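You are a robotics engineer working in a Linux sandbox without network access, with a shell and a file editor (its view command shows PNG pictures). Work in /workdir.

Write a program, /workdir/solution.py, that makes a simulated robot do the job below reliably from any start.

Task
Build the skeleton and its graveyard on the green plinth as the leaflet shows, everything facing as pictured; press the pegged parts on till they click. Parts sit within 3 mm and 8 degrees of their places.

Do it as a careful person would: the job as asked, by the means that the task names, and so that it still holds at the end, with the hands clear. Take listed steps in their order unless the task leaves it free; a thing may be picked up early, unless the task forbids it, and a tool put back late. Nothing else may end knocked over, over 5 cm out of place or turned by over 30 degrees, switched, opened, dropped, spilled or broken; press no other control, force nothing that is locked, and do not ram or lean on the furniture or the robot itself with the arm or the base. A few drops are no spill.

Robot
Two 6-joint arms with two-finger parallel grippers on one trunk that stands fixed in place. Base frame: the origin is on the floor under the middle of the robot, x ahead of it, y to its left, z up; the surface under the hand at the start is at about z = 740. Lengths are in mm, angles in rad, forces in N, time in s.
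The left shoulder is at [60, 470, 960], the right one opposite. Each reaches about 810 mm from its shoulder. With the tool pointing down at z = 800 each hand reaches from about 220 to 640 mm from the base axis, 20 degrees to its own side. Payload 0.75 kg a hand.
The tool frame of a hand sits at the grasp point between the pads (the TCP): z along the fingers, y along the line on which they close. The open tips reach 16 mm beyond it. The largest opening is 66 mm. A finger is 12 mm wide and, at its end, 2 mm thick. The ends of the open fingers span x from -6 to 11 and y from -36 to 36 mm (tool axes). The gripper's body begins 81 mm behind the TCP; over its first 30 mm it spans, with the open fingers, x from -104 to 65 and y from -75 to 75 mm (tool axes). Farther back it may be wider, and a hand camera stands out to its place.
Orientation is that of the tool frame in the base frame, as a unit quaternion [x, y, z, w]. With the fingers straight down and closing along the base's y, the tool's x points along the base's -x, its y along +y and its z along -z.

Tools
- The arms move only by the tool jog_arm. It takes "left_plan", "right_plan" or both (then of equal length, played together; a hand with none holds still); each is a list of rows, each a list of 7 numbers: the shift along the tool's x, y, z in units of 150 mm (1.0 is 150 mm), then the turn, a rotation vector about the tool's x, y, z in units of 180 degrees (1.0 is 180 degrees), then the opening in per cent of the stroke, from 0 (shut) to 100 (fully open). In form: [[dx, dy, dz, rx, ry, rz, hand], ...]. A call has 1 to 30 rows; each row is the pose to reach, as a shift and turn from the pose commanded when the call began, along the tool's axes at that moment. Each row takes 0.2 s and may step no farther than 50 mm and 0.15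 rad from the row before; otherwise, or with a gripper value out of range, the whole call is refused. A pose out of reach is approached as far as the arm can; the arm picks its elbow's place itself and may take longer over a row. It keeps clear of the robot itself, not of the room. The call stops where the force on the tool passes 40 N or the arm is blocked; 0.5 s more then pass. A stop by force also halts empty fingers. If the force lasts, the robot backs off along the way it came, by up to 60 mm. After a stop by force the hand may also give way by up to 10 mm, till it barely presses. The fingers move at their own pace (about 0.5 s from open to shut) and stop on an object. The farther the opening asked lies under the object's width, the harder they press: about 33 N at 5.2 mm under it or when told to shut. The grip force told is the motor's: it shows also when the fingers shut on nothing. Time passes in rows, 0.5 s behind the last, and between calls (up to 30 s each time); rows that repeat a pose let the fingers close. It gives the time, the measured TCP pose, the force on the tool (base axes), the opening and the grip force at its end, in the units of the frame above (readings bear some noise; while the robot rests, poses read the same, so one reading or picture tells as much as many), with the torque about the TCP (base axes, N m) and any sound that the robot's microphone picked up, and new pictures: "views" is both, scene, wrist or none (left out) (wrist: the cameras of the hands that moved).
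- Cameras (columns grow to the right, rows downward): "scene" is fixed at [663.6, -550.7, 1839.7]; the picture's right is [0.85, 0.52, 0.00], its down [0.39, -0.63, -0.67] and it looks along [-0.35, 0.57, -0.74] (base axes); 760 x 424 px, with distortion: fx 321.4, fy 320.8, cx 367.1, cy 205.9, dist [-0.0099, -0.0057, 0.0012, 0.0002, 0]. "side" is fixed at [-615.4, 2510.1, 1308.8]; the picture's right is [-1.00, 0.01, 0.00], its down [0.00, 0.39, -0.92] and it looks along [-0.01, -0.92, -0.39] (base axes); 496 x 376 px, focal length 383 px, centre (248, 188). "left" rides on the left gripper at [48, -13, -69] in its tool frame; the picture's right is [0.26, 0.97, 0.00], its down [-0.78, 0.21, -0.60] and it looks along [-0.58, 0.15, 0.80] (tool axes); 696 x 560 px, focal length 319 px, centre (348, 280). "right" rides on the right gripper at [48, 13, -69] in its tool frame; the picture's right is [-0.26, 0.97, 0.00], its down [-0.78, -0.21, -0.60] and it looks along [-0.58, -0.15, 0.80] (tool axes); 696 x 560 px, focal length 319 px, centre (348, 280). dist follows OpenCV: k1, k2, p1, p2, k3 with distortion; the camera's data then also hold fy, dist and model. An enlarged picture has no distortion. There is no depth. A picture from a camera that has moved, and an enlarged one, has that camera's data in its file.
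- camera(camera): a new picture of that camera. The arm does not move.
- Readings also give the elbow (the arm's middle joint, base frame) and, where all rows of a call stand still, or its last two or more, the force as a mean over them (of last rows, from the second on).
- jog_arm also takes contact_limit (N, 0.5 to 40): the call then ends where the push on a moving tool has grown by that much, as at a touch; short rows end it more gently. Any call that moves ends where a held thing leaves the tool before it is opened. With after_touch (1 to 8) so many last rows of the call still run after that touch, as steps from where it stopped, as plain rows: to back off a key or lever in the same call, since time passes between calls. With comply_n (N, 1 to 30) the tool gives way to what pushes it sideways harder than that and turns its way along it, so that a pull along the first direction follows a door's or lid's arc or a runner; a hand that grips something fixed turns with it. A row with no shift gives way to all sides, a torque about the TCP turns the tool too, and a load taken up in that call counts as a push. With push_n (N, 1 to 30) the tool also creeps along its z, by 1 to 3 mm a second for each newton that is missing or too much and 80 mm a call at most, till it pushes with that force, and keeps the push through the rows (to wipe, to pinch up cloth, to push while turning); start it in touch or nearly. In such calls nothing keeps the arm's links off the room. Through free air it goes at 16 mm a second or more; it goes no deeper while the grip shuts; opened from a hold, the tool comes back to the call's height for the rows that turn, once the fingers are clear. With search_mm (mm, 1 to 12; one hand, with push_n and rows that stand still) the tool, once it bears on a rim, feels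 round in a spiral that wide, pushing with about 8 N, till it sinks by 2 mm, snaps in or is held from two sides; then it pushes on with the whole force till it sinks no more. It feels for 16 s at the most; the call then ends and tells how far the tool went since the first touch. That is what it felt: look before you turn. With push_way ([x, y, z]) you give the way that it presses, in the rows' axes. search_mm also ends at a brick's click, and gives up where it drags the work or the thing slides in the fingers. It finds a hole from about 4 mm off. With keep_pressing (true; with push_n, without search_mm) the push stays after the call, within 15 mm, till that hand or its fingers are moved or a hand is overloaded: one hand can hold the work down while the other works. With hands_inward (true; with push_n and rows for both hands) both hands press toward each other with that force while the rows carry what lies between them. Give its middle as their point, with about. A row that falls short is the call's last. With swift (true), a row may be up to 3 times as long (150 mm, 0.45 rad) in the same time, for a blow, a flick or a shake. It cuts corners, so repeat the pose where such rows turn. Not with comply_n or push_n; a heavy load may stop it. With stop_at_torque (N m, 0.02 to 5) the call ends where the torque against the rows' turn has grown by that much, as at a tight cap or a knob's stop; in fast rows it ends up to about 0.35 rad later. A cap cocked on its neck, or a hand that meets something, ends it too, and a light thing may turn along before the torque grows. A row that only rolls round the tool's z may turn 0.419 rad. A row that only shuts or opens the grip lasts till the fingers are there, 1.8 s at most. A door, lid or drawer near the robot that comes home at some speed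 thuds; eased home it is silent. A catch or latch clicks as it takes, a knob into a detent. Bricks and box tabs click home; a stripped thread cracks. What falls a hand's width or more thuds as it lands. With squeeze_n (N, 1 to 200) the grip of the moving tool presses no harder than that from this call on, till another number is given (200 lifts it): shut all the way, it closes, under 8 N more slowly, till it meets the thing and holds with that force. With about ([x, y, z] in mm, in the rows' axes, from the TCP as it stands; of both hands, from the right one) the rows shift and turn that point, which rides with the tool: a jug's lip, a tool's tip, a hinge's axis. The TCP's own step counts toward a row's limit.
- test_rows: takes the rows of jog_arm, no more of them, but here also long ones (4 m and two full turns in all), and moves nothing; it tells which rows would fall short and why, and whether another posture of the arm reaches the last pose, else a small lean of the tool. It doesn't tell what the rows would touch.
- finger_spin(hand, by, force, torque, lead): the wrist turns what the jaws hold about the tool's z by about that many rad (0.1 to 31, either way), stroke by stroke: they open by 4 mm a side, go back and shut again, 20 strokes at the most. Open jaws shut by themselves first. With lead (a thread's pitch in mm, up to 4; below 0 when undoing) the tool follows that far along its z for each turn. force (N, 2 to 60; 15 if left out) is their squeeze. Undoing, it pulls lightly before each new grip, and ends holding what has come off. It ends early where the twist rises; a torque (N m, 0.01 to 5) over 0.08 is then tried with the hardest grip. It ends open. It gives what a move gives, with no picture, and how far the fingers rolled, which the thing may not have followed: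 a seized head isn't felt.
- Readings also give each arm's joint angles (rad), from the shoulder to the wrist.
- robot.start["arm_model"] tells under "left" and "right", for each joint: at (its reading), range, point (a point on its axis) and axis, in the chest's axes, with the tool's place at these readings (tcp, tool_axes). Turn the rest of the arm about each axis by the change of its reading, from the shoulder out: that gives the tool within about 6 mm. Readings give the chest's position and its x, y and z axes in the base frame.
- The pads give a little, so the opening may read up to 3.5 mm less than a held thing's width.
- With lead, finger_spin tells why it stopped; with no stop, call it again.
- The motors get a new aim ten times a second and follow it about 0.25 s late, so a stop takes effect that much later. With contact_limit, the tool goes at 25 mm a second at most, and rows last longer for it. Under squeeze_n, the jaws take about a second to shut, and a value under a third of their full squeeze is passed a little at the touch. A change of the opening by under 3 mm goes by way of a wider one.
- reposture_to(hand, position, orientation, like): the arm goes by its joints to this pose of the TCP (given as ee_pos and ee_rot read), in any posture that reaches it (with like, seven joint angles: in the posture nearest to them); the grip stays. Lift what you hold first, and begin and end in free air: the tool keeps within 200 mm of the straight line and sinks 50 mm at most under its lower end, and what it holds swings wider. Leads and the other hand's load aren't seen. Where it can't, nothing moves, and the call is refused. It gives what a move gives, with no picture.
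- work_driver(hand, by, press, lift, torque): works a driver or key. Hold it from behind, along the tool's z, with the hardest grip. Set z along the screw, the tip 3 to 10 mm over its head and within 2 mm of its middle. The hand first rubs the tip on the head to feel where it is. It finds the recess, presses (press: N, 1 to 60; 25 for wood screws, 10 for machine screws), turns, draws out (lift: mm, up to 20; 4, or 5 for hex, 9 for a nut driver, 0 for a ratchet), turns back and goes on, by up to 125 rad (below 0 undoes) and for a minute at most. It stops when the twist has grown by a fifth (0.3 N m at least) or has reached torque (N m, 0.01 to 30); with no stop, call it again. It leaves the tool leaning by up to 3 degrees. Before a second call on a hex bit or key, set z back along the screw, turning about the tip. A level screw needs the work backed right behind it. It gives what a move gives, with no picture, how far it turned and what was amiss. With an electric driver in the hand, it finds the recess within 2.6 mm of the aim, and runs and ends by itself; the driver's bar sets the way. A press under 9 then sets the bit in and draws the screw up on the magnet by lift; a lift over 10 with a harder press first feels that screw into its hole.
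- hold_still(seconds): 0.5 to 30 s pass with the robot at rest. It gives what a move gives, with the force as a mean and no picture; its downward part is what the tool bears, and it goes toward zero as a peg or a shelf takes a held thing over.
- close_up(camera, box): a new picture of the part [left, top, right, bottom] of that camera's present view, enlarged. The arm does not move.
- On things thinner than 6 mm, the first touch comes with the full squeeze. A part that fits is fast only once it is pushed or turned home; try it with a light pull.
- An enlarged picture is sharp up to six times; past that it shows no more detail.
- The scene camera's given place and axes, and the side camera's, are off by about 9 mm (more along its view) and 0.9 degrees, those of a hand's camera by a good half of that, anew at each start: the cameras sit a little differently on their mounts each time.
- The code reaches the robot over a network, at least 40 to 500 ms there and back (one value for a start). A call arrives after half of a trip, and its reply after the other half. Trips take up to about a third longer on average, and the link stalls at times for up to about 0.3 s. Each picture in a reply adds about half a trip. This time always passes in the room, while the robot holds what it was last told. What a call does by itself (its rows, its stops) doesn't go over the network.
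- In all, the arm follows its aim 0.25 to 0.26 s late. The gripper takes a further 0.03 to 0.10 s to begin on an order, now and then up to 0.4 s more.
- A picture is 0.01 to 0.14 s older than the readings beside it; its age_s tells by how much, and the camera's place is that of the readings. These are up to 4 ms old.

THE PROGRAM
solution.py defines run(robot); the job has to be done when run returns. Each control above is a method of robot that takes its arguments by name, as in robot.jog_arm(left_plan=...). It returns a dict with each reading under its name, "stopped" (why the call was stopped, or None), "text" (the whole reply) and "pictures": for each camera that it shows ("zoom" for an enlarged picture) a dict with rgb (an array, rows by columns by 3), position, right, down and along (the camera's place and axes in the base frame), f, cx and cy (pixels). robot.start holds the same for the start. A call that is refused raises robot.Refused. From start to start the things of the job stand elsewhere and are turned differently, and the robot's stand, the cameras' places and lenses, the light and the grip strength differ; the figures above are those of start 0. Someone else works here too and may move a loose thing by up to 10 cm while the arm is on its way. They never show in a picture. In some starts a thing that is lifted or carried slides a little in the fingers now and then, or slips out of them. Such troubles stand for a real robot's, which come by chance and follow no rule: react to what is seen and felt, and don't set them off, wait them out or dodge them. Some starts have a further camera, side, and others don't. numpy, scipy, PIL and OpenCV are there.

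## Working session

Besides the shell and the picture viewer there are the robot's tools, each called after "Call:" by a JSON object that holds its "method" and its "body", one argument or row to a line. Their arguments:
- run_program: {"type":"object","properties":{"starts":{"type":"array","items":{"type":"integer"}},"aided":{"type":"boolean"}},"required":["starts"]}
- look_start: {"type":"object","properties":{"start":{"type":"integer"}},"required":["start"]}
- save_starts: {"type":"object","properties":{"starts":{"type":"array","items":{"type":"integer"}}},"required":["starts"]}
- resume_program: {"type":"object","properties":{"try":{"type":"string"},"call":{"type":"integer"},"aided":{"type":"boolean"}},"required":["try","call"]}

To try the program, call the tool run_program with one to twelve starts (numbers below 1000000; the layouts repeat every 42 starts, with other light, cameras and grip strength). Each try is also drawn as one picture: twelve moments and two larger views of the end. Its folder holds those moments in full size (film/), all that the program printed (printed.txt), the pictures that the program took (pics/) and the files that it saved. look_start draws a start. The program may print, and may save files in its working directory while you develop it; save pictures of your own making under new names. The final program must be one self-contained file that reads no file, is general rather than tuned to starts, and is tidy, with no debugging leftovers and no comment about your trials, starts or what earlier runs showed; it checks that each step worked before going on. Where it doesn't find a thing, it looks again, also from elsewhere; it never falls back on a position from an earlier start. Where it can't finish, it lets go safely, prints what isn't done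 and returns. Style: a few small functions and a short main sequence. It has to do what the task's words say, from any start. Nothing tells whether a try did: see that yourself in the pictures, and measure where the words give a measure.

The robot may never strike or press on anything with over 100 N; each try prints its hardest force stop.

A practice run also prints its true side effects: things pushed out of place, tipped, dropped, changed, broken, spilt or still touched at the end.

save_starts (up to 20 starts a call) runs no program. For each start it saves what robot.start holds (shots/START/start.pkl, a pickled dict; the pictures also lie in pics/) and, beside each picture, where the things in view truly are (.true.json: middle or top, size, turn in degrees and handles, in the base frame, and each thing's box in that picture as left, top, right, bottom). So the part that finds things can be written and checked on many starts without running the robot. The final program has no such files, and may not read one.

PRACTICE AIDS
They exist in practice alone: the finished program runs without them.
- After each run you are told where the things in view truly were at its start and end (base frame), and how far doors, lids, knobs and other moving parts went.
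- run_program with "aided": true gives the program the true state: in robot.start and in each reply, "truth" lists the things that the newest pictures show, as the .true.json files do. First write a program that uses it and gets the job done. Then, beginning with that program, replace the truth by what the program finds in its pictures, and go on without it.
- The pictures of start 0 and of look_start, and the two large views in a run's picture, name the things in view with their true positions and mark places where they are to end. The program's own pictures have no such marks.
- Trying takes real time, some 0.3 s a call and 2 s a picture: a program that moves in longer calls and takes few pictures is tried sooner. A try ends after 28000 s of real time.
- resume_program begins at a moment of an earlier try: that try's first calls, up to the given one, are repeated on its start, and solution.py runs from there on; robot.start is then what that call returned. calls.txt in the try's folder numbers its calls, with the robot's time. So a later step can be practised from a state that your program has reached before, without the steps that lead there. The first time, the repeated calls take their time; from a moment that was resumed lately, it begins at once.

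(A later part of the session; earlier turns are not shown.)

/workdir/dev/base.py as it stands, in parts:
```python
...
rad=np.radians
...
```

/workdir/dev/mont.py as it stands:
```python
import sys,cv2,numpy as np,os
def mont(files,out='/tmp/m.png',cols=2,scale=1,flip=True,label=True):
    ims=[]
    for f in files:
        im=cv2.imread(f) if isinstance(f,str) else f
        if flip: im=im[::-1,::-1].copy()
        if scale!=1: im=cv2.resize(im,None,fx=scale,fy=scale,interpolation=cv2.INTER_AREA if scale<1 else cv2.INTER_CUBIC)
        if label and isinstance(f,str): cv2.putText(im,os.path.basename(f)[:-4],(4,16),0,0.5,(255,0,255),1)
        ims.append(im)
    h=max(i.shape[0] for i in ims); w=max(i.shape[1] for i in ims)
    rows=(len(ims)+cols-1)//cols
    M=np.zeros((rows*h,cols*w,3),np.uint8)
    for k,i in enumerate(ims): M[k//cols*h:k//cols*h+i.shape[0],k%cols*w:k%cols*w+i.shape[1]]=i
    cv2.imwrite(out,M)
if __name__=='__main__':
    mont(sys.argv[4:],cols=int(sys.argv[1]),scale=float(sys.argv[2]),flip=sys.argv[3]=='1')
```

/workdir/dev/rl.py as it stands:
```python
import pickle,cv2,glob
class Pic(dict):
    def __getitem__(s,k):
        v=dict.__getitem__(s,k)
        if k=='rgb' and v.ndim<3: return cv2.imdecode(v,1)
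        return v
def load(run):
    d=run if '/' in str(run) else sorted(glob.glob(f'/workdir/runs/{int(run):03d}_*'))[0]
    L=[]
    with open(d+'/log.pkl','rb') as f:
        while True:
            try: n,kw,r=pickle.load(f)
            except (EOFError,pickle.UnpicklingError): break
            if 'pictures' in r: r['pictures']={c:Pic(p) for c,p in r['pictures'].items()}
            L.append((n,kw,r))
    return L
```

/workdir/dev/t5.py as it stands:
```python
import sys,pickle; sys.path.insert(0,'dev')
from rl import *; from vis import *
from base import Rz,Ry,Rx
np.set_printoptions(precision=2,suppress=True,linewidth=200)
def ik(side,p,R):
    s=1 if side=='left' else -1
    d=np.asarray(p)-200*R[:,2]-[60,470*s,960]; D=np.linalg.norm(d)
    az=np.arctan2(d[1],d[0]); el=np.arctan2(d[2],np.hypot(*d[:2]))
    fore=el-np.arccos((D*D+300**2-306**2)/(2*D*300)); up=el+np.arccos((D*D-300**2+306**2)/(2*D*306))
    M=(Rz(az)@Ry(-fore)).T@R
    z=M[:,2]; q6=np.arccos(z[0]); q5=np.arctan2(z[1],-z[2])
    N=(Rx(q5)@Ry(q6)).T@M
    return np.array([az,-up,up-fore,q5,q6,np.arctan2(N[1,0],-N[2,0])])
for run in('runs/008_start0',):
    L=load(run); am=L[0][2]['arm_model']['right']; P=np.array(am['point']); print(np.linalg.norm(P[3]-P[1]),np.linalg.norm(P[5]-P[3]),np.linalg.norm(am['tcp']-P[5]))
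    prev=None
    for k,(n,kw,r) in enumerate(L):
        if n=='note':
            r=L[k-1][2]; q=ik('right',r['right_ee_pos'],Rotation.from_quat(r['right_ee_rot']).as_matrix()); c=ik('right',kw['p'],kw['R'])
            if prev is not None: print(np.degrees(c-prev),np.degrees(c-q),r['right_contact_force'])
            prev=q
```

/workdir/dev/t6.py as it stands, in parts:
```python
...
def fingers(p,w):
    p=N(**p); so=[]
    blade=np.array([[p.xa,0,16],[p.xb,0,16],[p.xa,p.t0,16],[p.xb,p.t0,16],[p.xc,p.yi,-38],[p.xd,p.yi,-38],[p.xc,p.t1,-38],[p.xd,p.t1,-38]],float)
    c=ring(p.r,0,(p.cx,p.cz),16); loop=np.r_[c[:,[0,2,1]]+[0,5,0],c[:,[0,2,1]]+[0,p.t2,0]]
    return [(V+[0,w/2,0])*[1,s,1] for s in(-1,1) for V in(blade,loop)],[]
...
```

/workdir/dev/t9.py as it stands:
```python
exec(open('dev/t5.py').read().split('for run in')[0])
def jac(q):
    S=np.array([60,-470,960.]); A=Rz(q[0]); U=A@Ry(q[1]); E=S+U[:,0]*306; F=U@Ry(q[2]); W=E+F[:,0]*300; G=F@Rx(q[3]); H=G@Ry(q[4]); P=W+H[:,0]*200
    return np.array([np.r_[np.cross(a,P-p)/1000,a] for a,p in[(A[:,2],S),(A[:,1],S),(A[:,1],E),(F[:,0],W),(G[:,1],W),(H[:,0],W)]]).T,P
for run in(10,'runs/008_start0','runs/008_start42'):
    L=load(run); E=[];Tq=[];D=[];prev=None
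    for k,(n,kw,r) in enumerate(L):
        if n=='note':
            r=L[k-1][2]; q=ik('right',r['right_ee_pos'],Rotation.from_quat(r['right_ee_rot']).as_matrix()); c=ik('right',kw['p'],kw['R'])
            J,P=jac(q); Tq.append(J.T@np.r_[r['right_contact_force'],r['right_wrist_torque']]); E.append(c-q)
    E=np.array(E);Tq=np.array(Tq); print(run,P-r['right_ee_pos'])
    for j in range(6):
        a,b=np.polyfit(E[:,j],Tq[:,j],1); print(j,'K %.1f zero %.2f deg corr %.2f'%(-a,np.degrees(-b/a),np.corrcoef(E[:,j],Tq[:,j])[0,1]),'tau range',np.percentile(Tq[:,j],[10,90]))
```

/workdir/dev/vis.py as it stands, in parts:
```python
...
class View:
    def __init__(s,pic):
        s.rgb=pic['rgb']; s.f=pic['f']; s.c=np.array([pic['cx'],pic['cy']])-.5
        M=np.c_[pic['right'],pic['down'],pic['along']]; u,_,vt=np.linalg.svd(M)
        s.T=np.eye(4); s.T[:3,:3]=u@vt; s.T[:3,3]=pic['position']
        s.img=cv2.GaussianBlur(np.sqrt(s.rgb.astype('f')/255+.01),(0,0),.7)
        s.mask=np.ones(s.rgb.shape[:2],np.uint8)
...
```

```bash
cd /workdir; sed -i "s/print(run,P-r\['right_ee_pos'\])/print(run)/" dev/t9.py; python3 dev/t9.py
```

```text
10
0 K 26.7 zero 0.01 deg corr -0.39 tau range [-0.46  0.32]
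1 K -4.3 zero -2.23 deg corr 0.06 tau range [-0.88  1.05]
2 K 226.4 zero 0.25 deg corr -0.89 tau range [-2.46  2.47]
3 K -23.9 zero -0.07 deg corr 0.15 tau range [-0.22  0.13]
4 K -178.2 zero -0.24 deg corr 0.32 tau range [-1.75  1.51]
5 K 13.6 zero -0.18 deg corr -0.91 tau range [-0.09  0.09]
runs/008_start0
0 K 16.3 zero 0.27 deg corr -0.11 tau range [-0.58  0.77]
1 K -14.9 zero -2.46 deg corr 0.34 tau range [-0.02  1.32]
2 K 173.1 zero 0.15 deg corr -0.68 tau range [-2.29  2.81]
3 K -7.4 zero -0.02 deg corr 0.17 tau range [-0.17  0.2 ]
4 K -23.9 zero -1.09 deg corr 0.07 tau range [-1.67  2.16]
5 K 11.3 zero -0.07 deg corr -0.82 tau range [-0.11  0.11]
runs/008_start42
0 K 59.1 zero 0.03 deg corr -0.34 tau range [-0.77  0.71]
1 K -17.4 zero -2.22 deg corr 0.35 tau range [-0.21  1.38]
2 K 185.4 zero 0.02 deg corr -0.75 tau range [-2.43  2.93]
3 K 2.3 zero -0.74 deg corr -0.06 tau range [-0.19  0.16]
4 K -127.8 zero -0.17 deg corr 0.39 tau range [-1.81  2.15]
5 K 10.0 zero -0.07 deg corr -0.81 tau range [-0.09  0.11]
```

```bash
mkdir -p /workdir/src; cd /workdir; cat > src/a_geo.py <<'E'
import cv2
import numpy as np
from numpy import radians as rad
from numpy.linalg import inv, norm
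from scipy.spatial import ConvexHull
from scipy.spatial.transform import Rotation

TABLE = 740.0
X, Y, Z = np.eye(3)


# ---------------------------------------------------------------- poses (4 x 4 matrices)

def pose(shift=(0, 0, 0), turn=(0, 0, 0)):
    T = np.eye(4)
    T[:3, :3] = cv2.Rodrigues(np.array(turn, float))[0]
    T[:3, 3] = shift
    return T


def flat(x, y, z, yaw=0.0):
    return pose((x, y, z), Z * yaw)


def twist(T):
    return np.r_[T[:3, 3], Rotation.from_matrix(T[:3, :3]).as_rotvec()]


def apply(T, points):
    return np.asarray(points) @ T[:3, :3].T + T[:3, 3]


def unit(v):
    return v / norm(v, axis=-1, keepdims=True)


def heading(T):
    return np.arctan2(T[1, 0] - T[0, 1], T[0, 0] + T[1, 1])


def raised(T, height):
    return pose(Z * height) @ T


DOWN = pose(turn=Y * np.pi)


# ---------------------------------------------------------------- shapes made of convex solids

def box(x, y, z0, z1, at=(0, 0)):
    corners = ((-1, -1), (1, -1), (1, 1), (-1, 1))
    return np.array([[at[0] + i * x / 2, at[1] + j * y / 2, z] for z in (z0, z1) for i, j in corners], float)


def ring(r, z, at=(0, 0), n=20):
    a = np.arange(n) * 2 * np.pi / n
    return np.c_[at[0] + r * np.cos(a), at[1] + r * np.sin(a), np.full(n, z)]


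def drum(r0, r1, z0, z1, at=(0, 0), n=20):
    return np.r_[ring(r0, z0, at, n), ring(r1, z1, at, n)]


def peg(width, z0, z1, at=(0, 0), bevel=1.3):
    return np.r_[box(width, width, z0, z1 - 1.5, at), box(width - 2 * bevel, width - 2 * bevel, z1, z1, at)]


def ball(centre, radii):
    n = int(np.clip(14 * np.round(np.max(radii)), 40, 260))
    k = np.arange(n) + 0.5
    z = 1 - 2 * k / n
    s = np.sqrt(1 - z * z)
    return np.c_[s * np.cos(2.39996 * k), s * np.sin(2.39996 * k), z] * radii * (1 + 2 / n) + centre


def rod(a, b, r):
    return np.r_[ball(a, r), ball(b, r)]


def plate(outline, thickness):
    """A solid from its outline in x and z."""
    return np.array([[x, y, z] for x, z in outline for y in (-thickness / 2, thickness / 2)], float)


def mirrored(*solids):
    return [V * [s, 1, 1] for V in solids for s in (1, -1)]


def rim(x, y, z, at=(0, 0)):
    return box(x, y, z, z, at)[:4]


class Shape:
    """Convex solids, and the rims of holes in their tops, with points sampled along all edges."""

    def __init__(self, solids, rims=(), step=1.5):
        self.solids, self.planes, edges = solids, [], []
        self.corners = np.concatenate([*solids, *rims])
        first = 0
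        for k, V in enumerate(solids):
            hull = ConvexHull(V)
            faces = hull.equations
            self.planes.append(faces[np.unique(faces.round(5), axis=0, return_index=True)[1]])
            for f, (ends, beside) in enumerate(zip(hull.simplices + first, hull.neighbors)):
                edges += [[ends[i - 1], ends[i - 2], k, *faces[f, :3], *faces[g, :3]] for i, g in enumerate(beside)
                          if g > f and faces[f, :3] @ faces[g, :3] < 0.99999]
            first += len(V)
        for loop in rims:
            edges += [[first + i, first + (i + 1) % len(loop), -1, *Z, *Z] for i in range(len(loop))]
            first += len(loop)
        edges = np.array(edges)
        start, end = self.corners[edges[:, :2].astype(int).T]
        length = norm(end - start, axis=1)
        count = np.ceil(length / step).astype(int)
        i = np.repeat(np.arange(len(count)), count)
        along = np.concatenate([(np.arange(n) + 0.5) / n for n in count])[:, None]
        self.idx, self.t = edges[i, :2].astype(int), along  # DEV
        self.points, self.tangents = start[i] + along * (end - start)[i], unit(end - start)[i]
        self.lengths, self.owner, self.sides = (length / count)[i], edges[i, 2], edges[i, 3:].reshape(-1, 2, 3)
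        self.sharp = (self.sides.prod(1).sum(1) < 0.5) | (self.owner < 0)
        self.bounds = [((V.min(0) + V.max(0)) / 2, norm(np.ptp(V, axis=0)) / 2) for V in solids]

    def hides(self, points, eye, margin=-0.05, owner=-1):
        """Which of the points the shape hides from the eye."""
        hidden, rays = np.zeros(len(points), bool), eye - points
        ways = unit(rays)
        for k, (faces, (centre, radius)) in enumerate(zip(self.planes, self.bounds)):
            to = centre - points
            near = (to * to).sum(1) - (to * ways).sum(1) ** 2 < (radius + margin + 1) ** 2
            i = np.flatnonzero(near & ~hidden & (owner != k))
            rate = rays[i] @ faces[:, :3].T + 1e-9
            t = (margin - points[i] @ faces[:, :3].T - faces[:, 3]) / rate
            hidden[i] = np.where(rate < 0, t, 0).max(1, initial=0) < np.where(rate > 0, t, 1).min(1, initial=1)
        return hidden

    def visible(self, eye):
        """The edge points that show from the eye: outlines and sharp edges."""
        facing = np.einsum('nsk,nk->ns', self.sides, eye - self.points) > 0
        i = np.flatnonzero((facing[:, 0] != facing[:, 1]) | (facing[:, 0] & self.sharp))
        return i[~self.hides(self.points[i], eye, owner=self.owner[i])]

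    def distance(self, points):
        """About how far the points lie outside the shape."""
        return np.min([(points @ faces[:, :3].T + faces[:, 3]).max(1) for faces in self.planes], axis=0)
E
cat > src/c_vision.py <<'E'


# ---------------------------------------------------------------- pictures

def camera_pose(picture):
    T = pose(picture['position'])
    T[:3, :3] = Rotation.from_matrix(np.c_[picture['right'], picture['down'], picture['along']]).as_matrix()
    return T


class View:
    """A picture, the camera's pose in the base frame, and the pixels that the fingers leave free."""

    def __init__(self, picture, camera):
        self.rgb, self.camera = picture['rgb'], camera
        self.f, self.centre = picture['f'], np.array([picture['cx'], picture['cy']]) - 0.5
        self.image = cv2.GaussianBlur(np.sqrt(self.rgb.astype('f') / 255 + 0.01), (0, 0), 0.7)
        self.free = np.zeros(self.rgb.shape[:2], np.uint8)
        self.free[3:-3, 3:-3] = 1
        self.maps = {}

    def project(self, points):
        """Pixels of points given in the camera's frame."""
        return self.centre + self.f * points[..., :2] / np.maximum(points[..., 2:], 1)

    def pixel(self, points):
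        return self.project(apply(inv(self.camera), points))

    def ground(self, pixels, z):
        """Where the rays through the pixels meet the height z."""
        rays = np.c_[(np.reshape(pixels, (-1, 2)) - self.centre) / self.f, np.ones(np.size(pixels) // 2)]
        rays = rays @ self.camera[:3, :3].T
        return self.camera[:3, 3] + rays * (z - self.camera[2, 3]) / np.minimum(rays[:, 2:], -0.01)

    def at(self, table, pixels, *more):
        u, v = np.moveaxis(np.clip(np.rint(pixels), 0, np.array(self.free.shape[::-1]) - 1).astype(int), -1, 0)
        return table[(v, u, *more)]

    def cover(self, solids, T, margin=4):
        """Marks what the solids (at T in the camera's frame) hide."""
        for V in solids:
            outline = cv2.convexHull(np.int32(self.project(apply(T, V))))
            cv2.fillConvexPoly(self.free, outline, 0)
            cv2.polylines(self.free, [outline], True, 0, 2 * margin)

    def edge_map(self, spread):
        """For 8 directions, how surely an edge of that direction lies within the spread of each pixel."""
        if spread not in self.maps:
            dx, dy = (cv2.Sobel(self.image, -1, i, 1 - i, scale=1 / 8) for i in (1, 0))
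            xx, xy, yy = (dx * dx).sum(2), (dx * dy).sum(2), (dy * dy).sum(2)
            strength, angle, layers = (xx + yy) / (xx + yy + 0.015 ** 2), np.arctan2(2 * xy, xx - yy), []
            for k in range(8):
                layer = strength * np.maximum(np.cos(angle - k * np.pi / 4), 0) ** 2
                layer = cv2.GaussianBlur(cv2.dilate(layer, np.ones((spread, spread))), (0, 0), spread / 2)
                layers.append(np.where(self.free, layer, 0.2))
            self.maps[spread] = np.dstack(layers)
        return self.maps[spread]

    def nearest_edges(self, pixels, normals, reach):
        """The likeliest edge along each normal: its distance and how clear it is."""
        steps, rows = np.arange(-reach - 2, reach + 3), np.arange(len(pixels))
        line = pixels[:, None] + normals[:, None] * steps[:, None]
        aside = (normals[:, ::-1] * [1, -1])[:, None]
        colours = sum(cv2.remap(self.image, (line + k * aside).astype('f'), None, cv2.INTER_LINEAR,
                                borderMode=cv2.BORDER_REPLICATE) for k in (-1.5, 0, 1.5))
        slope = norm(colours[:, 2:] - colours[:, :-2], axis=2) / 6
        mid = slope[:, 1:-1]
        peaks = (mid >= slope[:, :-2]) & (mid >= slope[:, 2:]) & (self.at(self.free, line[:, 2:-2]) > 0)
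        j = (peaks * mid / (mid + 0.03) * np.exp(-(steps[2:-2] / reach) ** 2)).argmax(1)
        a, b, c = slope[rows, j], slope[rows, j + 1], slope[rows, j + 2]
        distance = steps[j + 2] + np.clip((a - c) / 2 / np.minimum(a - 2 * b + c, -1e-9), -0.5, 0.5)
        return distance, peaks[rows, j] * b * b / (b * b + 0.012 ** 2)


class Fit:
    """A shape's pose in the base frame, the share of its edges found (score), and the information on the pose."""

    def __init__(self, T, score=0.0, information=None, length=0.0):
        self.T, self.score, self.information, self.length = T, score, information, length


def outline(view, shape, T, others=()):
    """The visible edge points of the shape at T: index, pixel, normal in the picture and length in pixels."""
    eye, seen = view.camera[:3, 3], inv(view.camera) @ T
    i = shape.visible(apply(inv(T), eye))
    for other, place in others:
        i = i[~other.hides(apply(inv(place) @ T, shape.points[i]), apply(inv(place), eye), 0.5)]
    pixels = view.project(apply(seen, shape.points[i]))
    way = view.project(apply(seen, shape.points[i] + shape.tangents[i] * shape.lengths[i, None] / 10)) - pixels + 1e-9
    return i, pixels, unit(way)[:, ::-1] * [1, -1], np.minimum(10 * norm(way, axis=1), 6)


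def refine(view, shape, T, spread, others=(), reaches=(8, 5, 3, 3), prior=None):
    """Moves the shape till its edges lie on those in the picture; spread says how firmly the prior holds it."""
    prior = T if prior is None else prior
    hold = np.diag(np.array(spread, float) ** -2) if np.ndim(spread) == 1 else spread
    for reach in reaches:
        i, pixels, normals, length = outline(view, shape, T, others)
        free = view.at(view.free, pixels) > 0
        if free.sum() < 8:
            return Fit(T)
        points, pixels, normals, length = shape.points[i[free]], pixels[free], normals[free], length[free]
        distance, clear = view.nearest_edges(pixels, normals, reach)
        edges = pixels + normals * distance[:, None]
        for scale in np.maximum(0.6, reach * np.array([0.5, 0.3, 0.2, 0.15])):
            seen = inv(view.camera) @ T
            P = apply(seen, points)
            miss = ((edges - view.project(P)) * normals).sum(1)
            pull = view.f / P[:, 2:] * np.c_[normals, -(normals * P[:, :2]).sum(1) / P[:, 2]] @ seen[:3, :3]
            J = np.c_[pull, np.cross(points, pull)]
            weight = clear * length / 30 / (scale + miss ** 2 / scale) ** 2
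            information = J.T @ (J * weight[:, None])
            step = np.linalg.solve(information + hold, J.T @ (weight * miss) - hold @ twist(inv(prior) @ T))
            T = T @ pose(step[:3], step[3:])
    found = (clear * length / (1 + miss ** 2)).sum()
    fit = Fit(T, found / length.sum(), information, found)
    fit.dev = dict(i=i[free], tgt=edges, n=normals, w=clear * length / 6, e=miss)  # DEV
    return fit


def grid(radius, step, axes=(X, Y)):
    line = np.arange(-round(radius / step), round(radius / step) + 1) * step
    return np.stack(np.meshgrid(*[line] * len(axes)), -1).reshape(-1, len(axes)) @ np.array(axes)


def search(view, shape, guesses, radius, spread, others=(), axes=(X, Y), keep=4, blur=3):
    """Tries each guessed pose at all shifts within the radius, refines the best few and ranks them."""
    edges, ranked = view.edge_map(blur), []
    shifts = grid(radius, blur * norm(guesses[0][:3, 3] - view.camera[:3, 3]) / view.f, axes)
    for T in guesses:
        i, _, normals, length = outline(view, shape, T, others)
        if len(i):
            some = np.searchsorted(np.cumsum(length), np.linspace(0, length.sum(), 90, endpoint=False))
            way = np.rint(np.arctan2(normals[some, 1], normals[some, 0]) * 8 / np.pi).astype(int) % 8
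            scores = view.at(edges, view.pixel(apply(T, shape.points[i[some]]) + shifts[:, None]), way).mean(1)
            for _ in range(-(-keep // len(guesses))):
                best = shifts[scores.argmax()]
                ranked.append((scores.max(), pose(best) @ T))
                scores[norm(shifts - best, axis=1) < radius / 3] = 0
    ranked.sort(key=lambda item: -item[0])
    reaches = (3 * blur, 2 * blur, 4, 3, 3)
    fits = [refine(view, shape, T, spread, others, reaches) for _, T in ranked[:keep]]
    return sorted(fits, key=lambda fit: -fit.score) or [Fit(guesses[0])]
E
cat > src/d_arm.py <<'E'


# ---------------------------------------------------------------- the arms

UPPER_ARM, FOREARM, HAND = 305.9, 300.0, 199.7
SHOULDER = {'left': np.array([60, 470, 960.0]), 'right': np.array([60, -470, 960.0])}
FLANGE = pose(X * HAND, Y * np.pi / 2) @ pose(turn=Z * 0)
STIFFNESS = np.array([43, 265, 227, 10.4, 37.1, 10.4]) * 1000  # N mm / rad
DEAD_BAND = rad([0.25, 0.66, 0.46, 0.12, 0.08, 0.3])
OPEN = 66.0


def joint_frames(side, q):
    steps = zip((SHOULDER[side], 0 * X, UPPER_ARM * X, FOREARM * X, 0 * X, 0 * X), (Z, Y, Y, X, Y, X), q)
    T, frames = np.eye(4), []
    for shift, axis, angle in steps:
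        T = T @ pose(shift, axis * angle)
        frames.append((T[:3, 3], T[:3, :3] @ axis))
    return frames, T @ FLANGE


def forward(side, q):
    return joint_frames(side, q)[1]


def joints(side, T):
    """The joint angles for a tool pose, elbow up; beyond reach, those of the stretched arm."""
    d = T[:3, 3] - HAND * T[:3, 2] - SHOULDER[side]
    span, waist, rise = norm(d), np.arctan2(d[1], d[0]), np.arctan2(d[2], norm(d[:2]))
    up = rise + np.arccos(min(1, (span ** 2 + UPPER_ARM ** 2 - FOREARM ** 2) / (2 * span * UPPER_ARM)))
    fore = rise - np.arccos(min(1, (span ** 2 - UPPER_ARM ** 2 + FOREARM ** 2) / (2 * span * FOREARM)))
    M = (pose(turn=Y * fore) @ pose(turn=-Z * waist) @ T @ inv(FLANGE))[:3, :3]
    return np.array([waist, -up, up - fore, np.arctan2(M[1, 0], -M[2, 0]), np.arccos(np.clip(M[0, 0], -1, 1)),
                     np.arctan2(M[0, 1], M[0, 2])])


class Calibration:
    """A Kalman filter for the joints' errors, the cameras' mounts and the plinth's place."""

    def __init__(self):
        arm = np.r_[rad([2, 2, 2, 3, 3, 3]), rad([1, 0.5, 0.5, 0.7, 0.7, 0.3]), rad([0.7, 0.5]), [4] * 3, [0.008] * 3]
        self.x, self.P = np.zeros(43), np.diag(np.r_[arm, arm, 0, 0, 0] ** 2)
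        self.first = {'left': 0, 'right': 20}

    def errors(self, side, q, x=None):
        """True joint angles less those read: offsets, errors of scale, and sag."""
        e = (self.x if x is None else x)[self.first[side]:]
        middle = np.array([-0.8 * np.sign(SHOULDER[side][1]), -0.9, 1.2, 0, 1.3, 0])
        reach = np.cos(q[1]) + np.cos(q[1] + q[2]) - 1.5
        return e[:6] + e[6:12] * (q - middle) + np.r_[0, e[12:14] * reach, 0, 0, 0]

    def mount(self, side, x=None):
        e = (self.x if x is None else x)[self.first[side] + 14:]
        return pose(e[:3], e[3:6])

    def camera(self, side, q, nominal, x=None):
        return forward(side, q + self.errors(side, q, x)) @ self.mount(side, x) @ nominal

    def plinth(self, x=None):
        e = (self.x if x is None else x)[40:]
        return flat(e[0], e[1], TABLE, e[2])

    def plinth_moved(self, T, spread=(40, 40, 0.2)):
        self.x[40:], self.P[40:], self.P[:, 40:] = (T[0, 3], T[1, 3], heading(T)), 0, 0
        self.P[40:, 40:] = np.diag(np.square(spread))

    def update(self, miss, noise, gate=40):
        """Corrects the state so that miss(state) gets small; refuses what does not fit the rest."""
        x = self.x
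        for _ in range(3):
            r = miss(x)
            H = np.array([(miss(x + 1e-5 * e) - r) / 1e-5 for e in np.eye(len(x))]).T
            r = r + H @ (self.x - x)
            S = H @ self.P @ H.T + noise
            gain = self.P @ H.T @ inv(S)
            x = self.x - gain @ r
        self.surprise = r @ inv(S) @ r
        if self.surprise < gate:
            self.x, self.P = x, self.P - gain @ S @ gain.T
        return self.surprise < gate


def finger_solids(width):
    blade = np.array([[x, y, z] for z, xs, ys in ((16, (-2.0, 7.9), (0, 1.1)), (-38, (-22.7, 17.8), (5.85, 27.6)))
                      for x in xs for y in ys])
    root = np.r_[blade[4:], [[-29, 8, -58], [-29, 31, -58]], ring(11, 7, (20, -54))[:, [0, 2, 1]],
                 ring(11, 31, (20, -54))[:, [0, 2, 1]]]
    return [(V + Y * width / 2) * [1, s, 1] for V in (blade, root) for s in (1, -1)]


class Arm:
    def __init__(self, robot, side, calibration):
        self.robot, self.side, self.calibration = robot, side, calibration
        self.read(robot.start)
        self.command, self.bias, self.opening = self.q, np.zeros(6), OPEN
        self.nominal = inv(forward(side, self.q)) @ camera_pose(robot.start['pictures'][side])

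    def read(self, reply):
        T = pose(reply[self.side + '_ee_pos'])
        T[:3, :3] = Rotation.from_quat(reply[self.side + '_ee_rot']).as_matrix()
        self.reply, self.q = reply, joints(self.side, T)
        self.width, self.force = reply[self.side + '_width'], np.array(reply[self.side + '_contact_force'])

    @property
    def tool(self):
        """Where the tool truly is."""
        return forward(self.side, self.q + self.calibration.errors(self.side, self.q))

    def aim(self, T):
        """The joint readings at which the tool truly is at T."""
        q = joints(self.side, T)
        return q - self.calibration.errors(self.side, q - self.calibration.errors(self.side, q))

    def play(self, commands, **options):
        """Plays joint commands as rows; returns why they were stopped, if they were."""
        for k in range(0, len(commands), 20):
            back = inv(forward(self.side, self.command))
            rows = [[*(twist(back @ forward(self.side, q)) / np.repeat([150, np.pi], 3)).tolist(),
                     100 * self.opening / OPEN] for q in commands[k:k + 20]]
            self.read(self.robot.jog_arm(**{self.side + '_plan': rows}, **options))
            self.command = commands[k:k + 20][-1]
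            if self.reply['stopped']:
                self.command = self.q
                return self.reply['stopped']

    def follow(self, path, **options):
        """Goes through joint readings, leading each joint by its friction, and rests at the last."""
        commands, lead, last = [], np.zeros(6), self.q
        for q in path:
            lead = np.where(abs(q - last) > 2e-4, np.sign(q - last), lead)
            commands.append(q + self.bias + lead * DEAD_BAND)
            last = q
        moved = abs(path[-1] - path[max(-4, -len(path))]) > rad(0.1)
        stopped = self.play(commands + commands[-1:] * 2 + [last + self.bias], **options)
        if not stopped:
            self.bias = self.bias + np.where(moved, 0.7, 0.4) * np.clip(last - self.q, -0.03, 0.03)
        return stopped

    def route(self, T, step=35.0):
        """Joint readings on a straight way to T, easing in and out."""
        start, (a, b) = self.tool, (joints(self.side, P) for P in (self.tool, T))
        mid = [forward(self.side, a + (b - a) * s) for s in np.linspace(0, 1, 9)]
        turn = sum(norm(twist(inv(P) @ Q)[3:]) for P, Q in zip(mid, mid[1:]))
        n = max(1.0, norm(T[:3, 3] - start[:3, 3]) / step, turn / 0.115)
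        share = np.cumsum([0.5] + [1.0] * int(np.ceil(n - 1)) + [0.5, 0.25, 0.1])
        path = []
        for s in share / share[-1]:
            P = forward(self.side, a + (b - a) * s)
            P[:3, 3] = start[:3, 3] + (T[:3, 3] - start[:3, 3]) * s
            path.append(self.aim(P))
        return path

    def move(self, T, within=None, step=35.0, **options):
        """Goes straight to T, and corrects till the tool is within so many mm of it."""
        stopped = self.follow(self.route(T, step), **options)
        for _ in range(4):
            if stopped or not within or norm(self.tool[:3, 3] - T[:3, 3]) < within:
                break
            stopped = self.follow([self.aim(T)])
        return stopped

    def grip(self, opening, rows=3, **options):
        self.opening = opening
        return self.play([self.command] * rows, **options)

    def look(self, box=None):
        if box is None:
            picture = self.robot.camera(camera=self.side)['pictures'][self.side]
        else:
            picture = self.robot.close_up(camera=self.side, box=[int(b) for b in box])['pictures']['zoom']
        return self.view(picture)

    def view(self, picture):
        q = joints(self.side, camera_pose(picture) @ inv(self.nominal))
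        view = View(picture, self.calibration.camera(self.side, q, self.nominal))
        view.q = q
        view.cover(finger_solids(self.width), inv(self.calibration.mount(self.side) @ self.nominal))
        return view
E
cat > src/b_models.py <<'E'


# ---------------------------------------------------------------- the kit

PLINTH = Shape([np.r_[box(190, 114, 0, 13), box(174, 130, 0, 13)], box(71, 49, 13, 16.5, (0, 19)),
                box(68.1, 46.1, 16, 53, (0, 19)), peg(10, 53, 61, (0, 26)), peg(8, 13, 20, (-66, -6))],
               [*mirrored(rim(24.2, 6.3, 13, (66, 42)), rim(24.1, 6.2, 13, (66, -52)), rim(6.2, 10.2, 53, (15, 5))),
                ring(6.4, 13, (66, -6))], step=2.5)
E
cat > src/e_survey.py <<'E'


# ---------------------------------------------------------------- finding things

FREE = (15, 15, 15, 0.06, 0.06, 0.1)
TURNS = np.arange(0, 360, 6)


def measure_mount(arm, picture):
    """Finds how the camera sits on the hand from the outline of the fingers."""
    blades = Shape(finger_solids(arm.width)[:2], step=1)
    blades.sharp[:] = False
    blades.sides[blades.points[:, 2] < -24] = 0
    view = View(picture, arm.nominal)
    fit = search(view, blades, [np.eye(4)], 10, (4, 4, 4, 0.008, 0.008, 0.008), axes=(X, Y, Z), keep=8, blur=7)[0]
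    noise = inv(fit.information + np.eye(6) * 1e-6) + np.diag([0.1] * 3 + [0.001] * 3) ** 2 if fit.score > 0.6 else None
    log('mount', arm.side, fit.score, twist(fit.T))
    return noise is not None and arm.calibration.update(lambda x: twist(arm.calibration.mount(arm.side, x) @ fit.T), noise)


def green_patch(view):
    """The middle of the largest green patch on the table, and its area."""
    r, g, b = np.moveaxis(cv2.GaussianBlur(view.image, (0, 0), 1.5), 2, 0)
    count, labels = cv2.connectedComponents(np.uint8((g > 1.03 * r) & (g > 1.14 * b) & (g > 0.35) & (view.free > 0)))
    best = (0, None)
    for k in np.argsort(-np.bincount(labels.ravel())[1:])[:3] + 1:
        points = view.ground(np.argwhere(labels == k)[::5, ::-1], TABLE + 13)
        hull = cv2.convexHull(points[:, :2].astype('f'))
        (x, y), sides, _ = cv2.minAreaRect(hull)
        if max(sides) < 260 and min(sides) > 70:
            best = max(best, (cv2.contourArea(hull), (x, y)), key=lambda item: item[0])
    return best


def learn_from_plinth(arm, view, fit):
    seen, cal = inv(view.camera) @ fit.T, arm.calibration
    lever = np.eye(6)
    lever[:3, 3:] = np.cross(np.eye(3), inv(seen)[:3, 3]).T * -1
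    noise = inv(fit.information + np.eye(6) * 1e-6) + lever @ np.diag([0.6] * 3 + [0.002] * 3) ** 2 @ lever.T
    ok = cal.update(lambda x: twist(inv(cal.camera(arm.side, view.q, arm.nominal, x) @ seen) @ cal.plinth(x)), noise)
    view.camera = cal.camera(arm.side, view.q, arm.nominal)
    fit.T = view.camera @ seen
    return ok


def tool_looking_at(arm, target, distance, azimuth, slope, row=-0.45):
    """A tool pose whose camera sees the target above the fingers, from that direction."""
    R = pose(turn=Z * azimuth) @ pose(turn=-Y * slope) @ DOWN
    ray = unit(apply(arm.nominal, [0, row, 1]) - arm.nominal[:3, 3])
    R = R @ pose(turn=unit(np.cross(ray, Z)) * np.arccos(ray[2]))
    return pose(target - R[:3, :3] @ (ray * distance + arm.nominal[:3, 3])) @ R


def reachable(arm, T, margin=0.0):
    q = joints(arm.side, T)
    return q[2] > 0.36 + margin and -1.9 < q[1] < -0.22 - margin / 2 and abs(q[3]) < 1.5 and 0.35 < q[4] < 2.1 - margin and abs(q[5]) < 2.95 - margin
E
cat > src/y_dev.py <<'E'


_out = open('out.txt', 'w')
np.set_printoptions(precision=2, suppress=True, linewidth=220)


def log(*a):
    print(*[round(float(x), 2) if isinstance(x, (float, np.floating)) else x for x in a], file=_out, flush=True)
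E
cat > dev/lib.py <<'E'
import sys,pickle,json,glob,os
sys.path.insert(0,'/workdir/dev')
from rl import load
from mont import mont
for _f in sorted(glob.glob('/workdir/src/[a-x]_*.py')): exec(compile(open(_f).read(),_f,'exec'))
np.set_printoptions(precision=2,suppress=True,linewidth=220)
def log(*a): print(*[round(float(x), 2) if isinstance(x, (float, np.floating)) else x for x in a])
def draw(im,view,shape,T,col=(255,0,255),k=1,org=(0,0),others=()):
    i=outline(view,shape,T,others)[0]; d=shape.tangents[i]*shape.lengths[i,None]*.3
    for a,b in zip(view.pixel(apply(T,shape.points[i]-d))-org,view.pixel(apply(T,shape.points[i]+d))-org):
        if np.abs(np.r_[a,b]).max()<5000: cv2.line(im,tuple(np.int32(((a+.5)*k-.5)*16)),tuple(np.int32(((b+.5)*k-.5)*16)),col,1,cv2.LINE_AA,4)
    return im
def crop(view,shape,T,size=340,pad=1.25,lines=True,others=(),col=(255,0,255)):
    p=view.pixel(apply(T,shape.corners)); c=(p.min(0)+p.max(0))/2; h=max(np.ptp(p,axis=0).max()*pad/2,10); org=c-h; k=size/2/h
    im=cv2.warpAffine(view.rgb[...,::-1],np.array([[k,0,(.5-org[0])*k-.5],[0,k,(.5-org[1])*k-.5]]),(size,size),flags=cv2.INTER_CUBIC)
    return draw(im,view,shape,T,col,k,org,others) if lines else im
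class Dummy:
    def __init__(s,start): s.start=start
E
cat > dev/t10.py <<'E'
from lib import *
import time
q=np.array([.5,-.9,1.2,.3,1.3,.7]); print(joints('left',forward('left',q)))
bad=0
for s in range(0,46):
    d=pickle.load(open(f'/workdir/shots/{s}/start.pkl','rb')); cal=Calibration(); out=[]
    tr=[t for t in json.load(open(f'/workdir/shots/{s}/pics/000_right.true.json'))['things']+json.load(open(f'/workdir/shots/{s}/pics/000_left.true.json'))['things'] if 'plinth' in t['name']][0]
    t=time.time()
    for side in('left','right'):
        a=Arm(Dummy(d),side,cal)
        if s==0: print(a.q,d[side+'_joint angles'])
        log=lambda *x: out.append(round(float(x[2]),2))
        import lib; lib.log=log
        out.append(measure_mount(a,d['pictures'][side])); v=a.view(d['pictures'][side]); ar,c=green_patch(v); out.append((int(ar),None if c is None else np.round(np.array(c)-tr['centre'][:2]).tolist()))
    print(s,*out)
print(time.time()-t)
E
cd dev; python3 t10.py
```

```text
[ 0.5 -0.9  1.2  0.3  1.3  0.7]
[-0.9  -1.1   1.03  0.    1.66 -0.9 ] [0.901, 0.276, 0.0, 1.227, 0.0, 1.662, 0.897]
[ 0.9  -1.12  1.08  0.    1.63  0.89] [0.901, 0.255, 0.0, 1.279, 0.002, 1.628, 0.894]
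0 0.93 True (42608, [942.0, 197.0]) 0.93 True (24975, [5.0, 23.0])
1 0.96 True (25954, [830.0, 96.0]) 0.89 True (24495, [2.0, 3.0])
2 0.9 True (17608, [-8.0, 15.0]) 0.96 True (23779, [-3.0, -1.0])
3 0.96 True (23560, [-14.0, -6.0]) 0.95 True (20452, [5.0, -38.0])
4 0.97 True (34597, [902.0, 152.0]) 0.9 True (10107, [4.0, -25.0])
5 0.9 True (24214, [1189.0, 253.0]) 0.95 True (22401, [20.0, -26.0])
6 0.88 True (19134, [-23.0, 2.0]) 0.93 True (25444, [0.0, 8.0])
7 0.9 True (0, None) 0.94 True (24975, [14.0, -5.0])
8 0.91 True (24888, [13.0, -13.0]) 0.93 True (23593, [5.0, -10.0])
9 0.92 True (0, None) 0.86 True (23380, [2.0, -2.0])
10 0.93 True (8031, [-9.0, 28.0]) 0.93 True (19006, [-16.0, 5.0])
11 0.96 True (29590, [846.0, 153.0]) 0.93 True (24395, [-20.0, 23.0])
12 0.93 True (0, None) 0.87 True (20634, [-7.0, -16.0])
13 0.92 True (16758, [2.0, 12.0]) 0.92 True (23476, [-6.0, 9.0])
14 0.92 True (0, None) 0.97 True (23605, [-10.0, -0.0])
15 0.93 True (21544, [-18.0, -6.0]) 0.94 True (23947, [-18.0, 9.0])
16 0.91 True (26826, [1148.0, 250.0]) 0.91 True (17882, [-8.0, -12.0])
17 0.96 True (22608, [15.0, -5.0]) 0.96 True (24539, [-4.0, 17.0])
18 0.93 True (0, None) 0.93 True (11121, [13.0, -40.0])
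19 0.97 True (22962, [9.0, -18.0]) 0.89 True (24771, [7.0, 6.0])
20 0.94 True (20358, [17.0, 7.0]) 0.96 True (21754, [-2.0, 2.0])
21 0.92 True (12286, [-40.0, 11.0]) 0.9 True (23837, [7.0, -18.0])
22 0.95 True (21837, [11.0, 14.0]) 0.94 True (22327, [11.0, 0.0])
23 0.95 True (23009, [-25.0, -1.0]) 0.89 True (23105, [-2.0, -13.0])
24 0.97 True (18067, [16.0, -14.0]) 0.95 True (16880, [10.0, -1.0])
25 0.94 True (25094, [26.0, 4.0]) 0.92 True (24197, [10.0, -6.0])
26 0.94 True (14834, [9.0, 12.0]) 0.91 True (24103, [15.0, 14.0])
27 0.93 True (18486, [-20.0, 45.0]) 0.96 True (25337, [24.0, -4.0])
28 0.9 True (12344, [-31.0, -16.0]) 0.96 True (22432, [-12.0, -27.0])
29 0.94 True (15847, [-24.0, 19.0]) 0.94 True (17112, [14.0, 5.0])
30 0.95 True (0, None) 0.96 True (0, None)
31 0.91 True (12468, [-37.0, 20.0]) 0.68 True (30963, [1006.0, 447.0])
32 0.96 True (37963, [889.0, 136.0]) 0.89 True (22667, [1.0, 3.0])
33 0.95 True (11464, [-25.0, 12.0]) 0.94 True (22071, [9.0, 16.0])
34 0.96 True (10453, [-11.0, 68.0]) 0.9 True (23946, [-13.0, 10.0])
35 0.95 True (24832, [1325.0, 85.0]) 0.97 True (23948, [-5.0, -2.0])
36 0.91 True (21523, [1120.0, 113.0]) 0.95 True (25991, [22.0, 8.0])
37 0.94 True (10671, [-26.0, 28.0]) 0.92 True (15161, [11.0, 1.0])
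38 0.92 True (26104, [852.0, 357.0]) 0.94 True (24373, [2.0, 10.0])
39 0.92 True (21916, [761.0, 25.0]) 0.91 True (22617, [-12.0, 12.0])
40 0.95 True (13358, [-40.0, 8.0]) 0.97 True (23196, [-1.0, -26.0])
41 0.88 True (25309, [853.0, 112.0]) 0.92 True (23412, [4.0, -3.0])
42 0.95 True (23565, [-4.0, -1.0]) 0.92 True (25155, [9.0, 25.0])
43 0.95 True (38254, [872.0, 168.0]) 0.69 True (22698, [4.0, 14.0])
44 0.94 True (14923, [-15.0, 17.0]) 0.96 True (23103, [6.0, 2.0])
45 0.86 True (28052, [849.0, 154.0]) 0.87 True (22065, [9.0, -35.0])
0.2094881534576416
```

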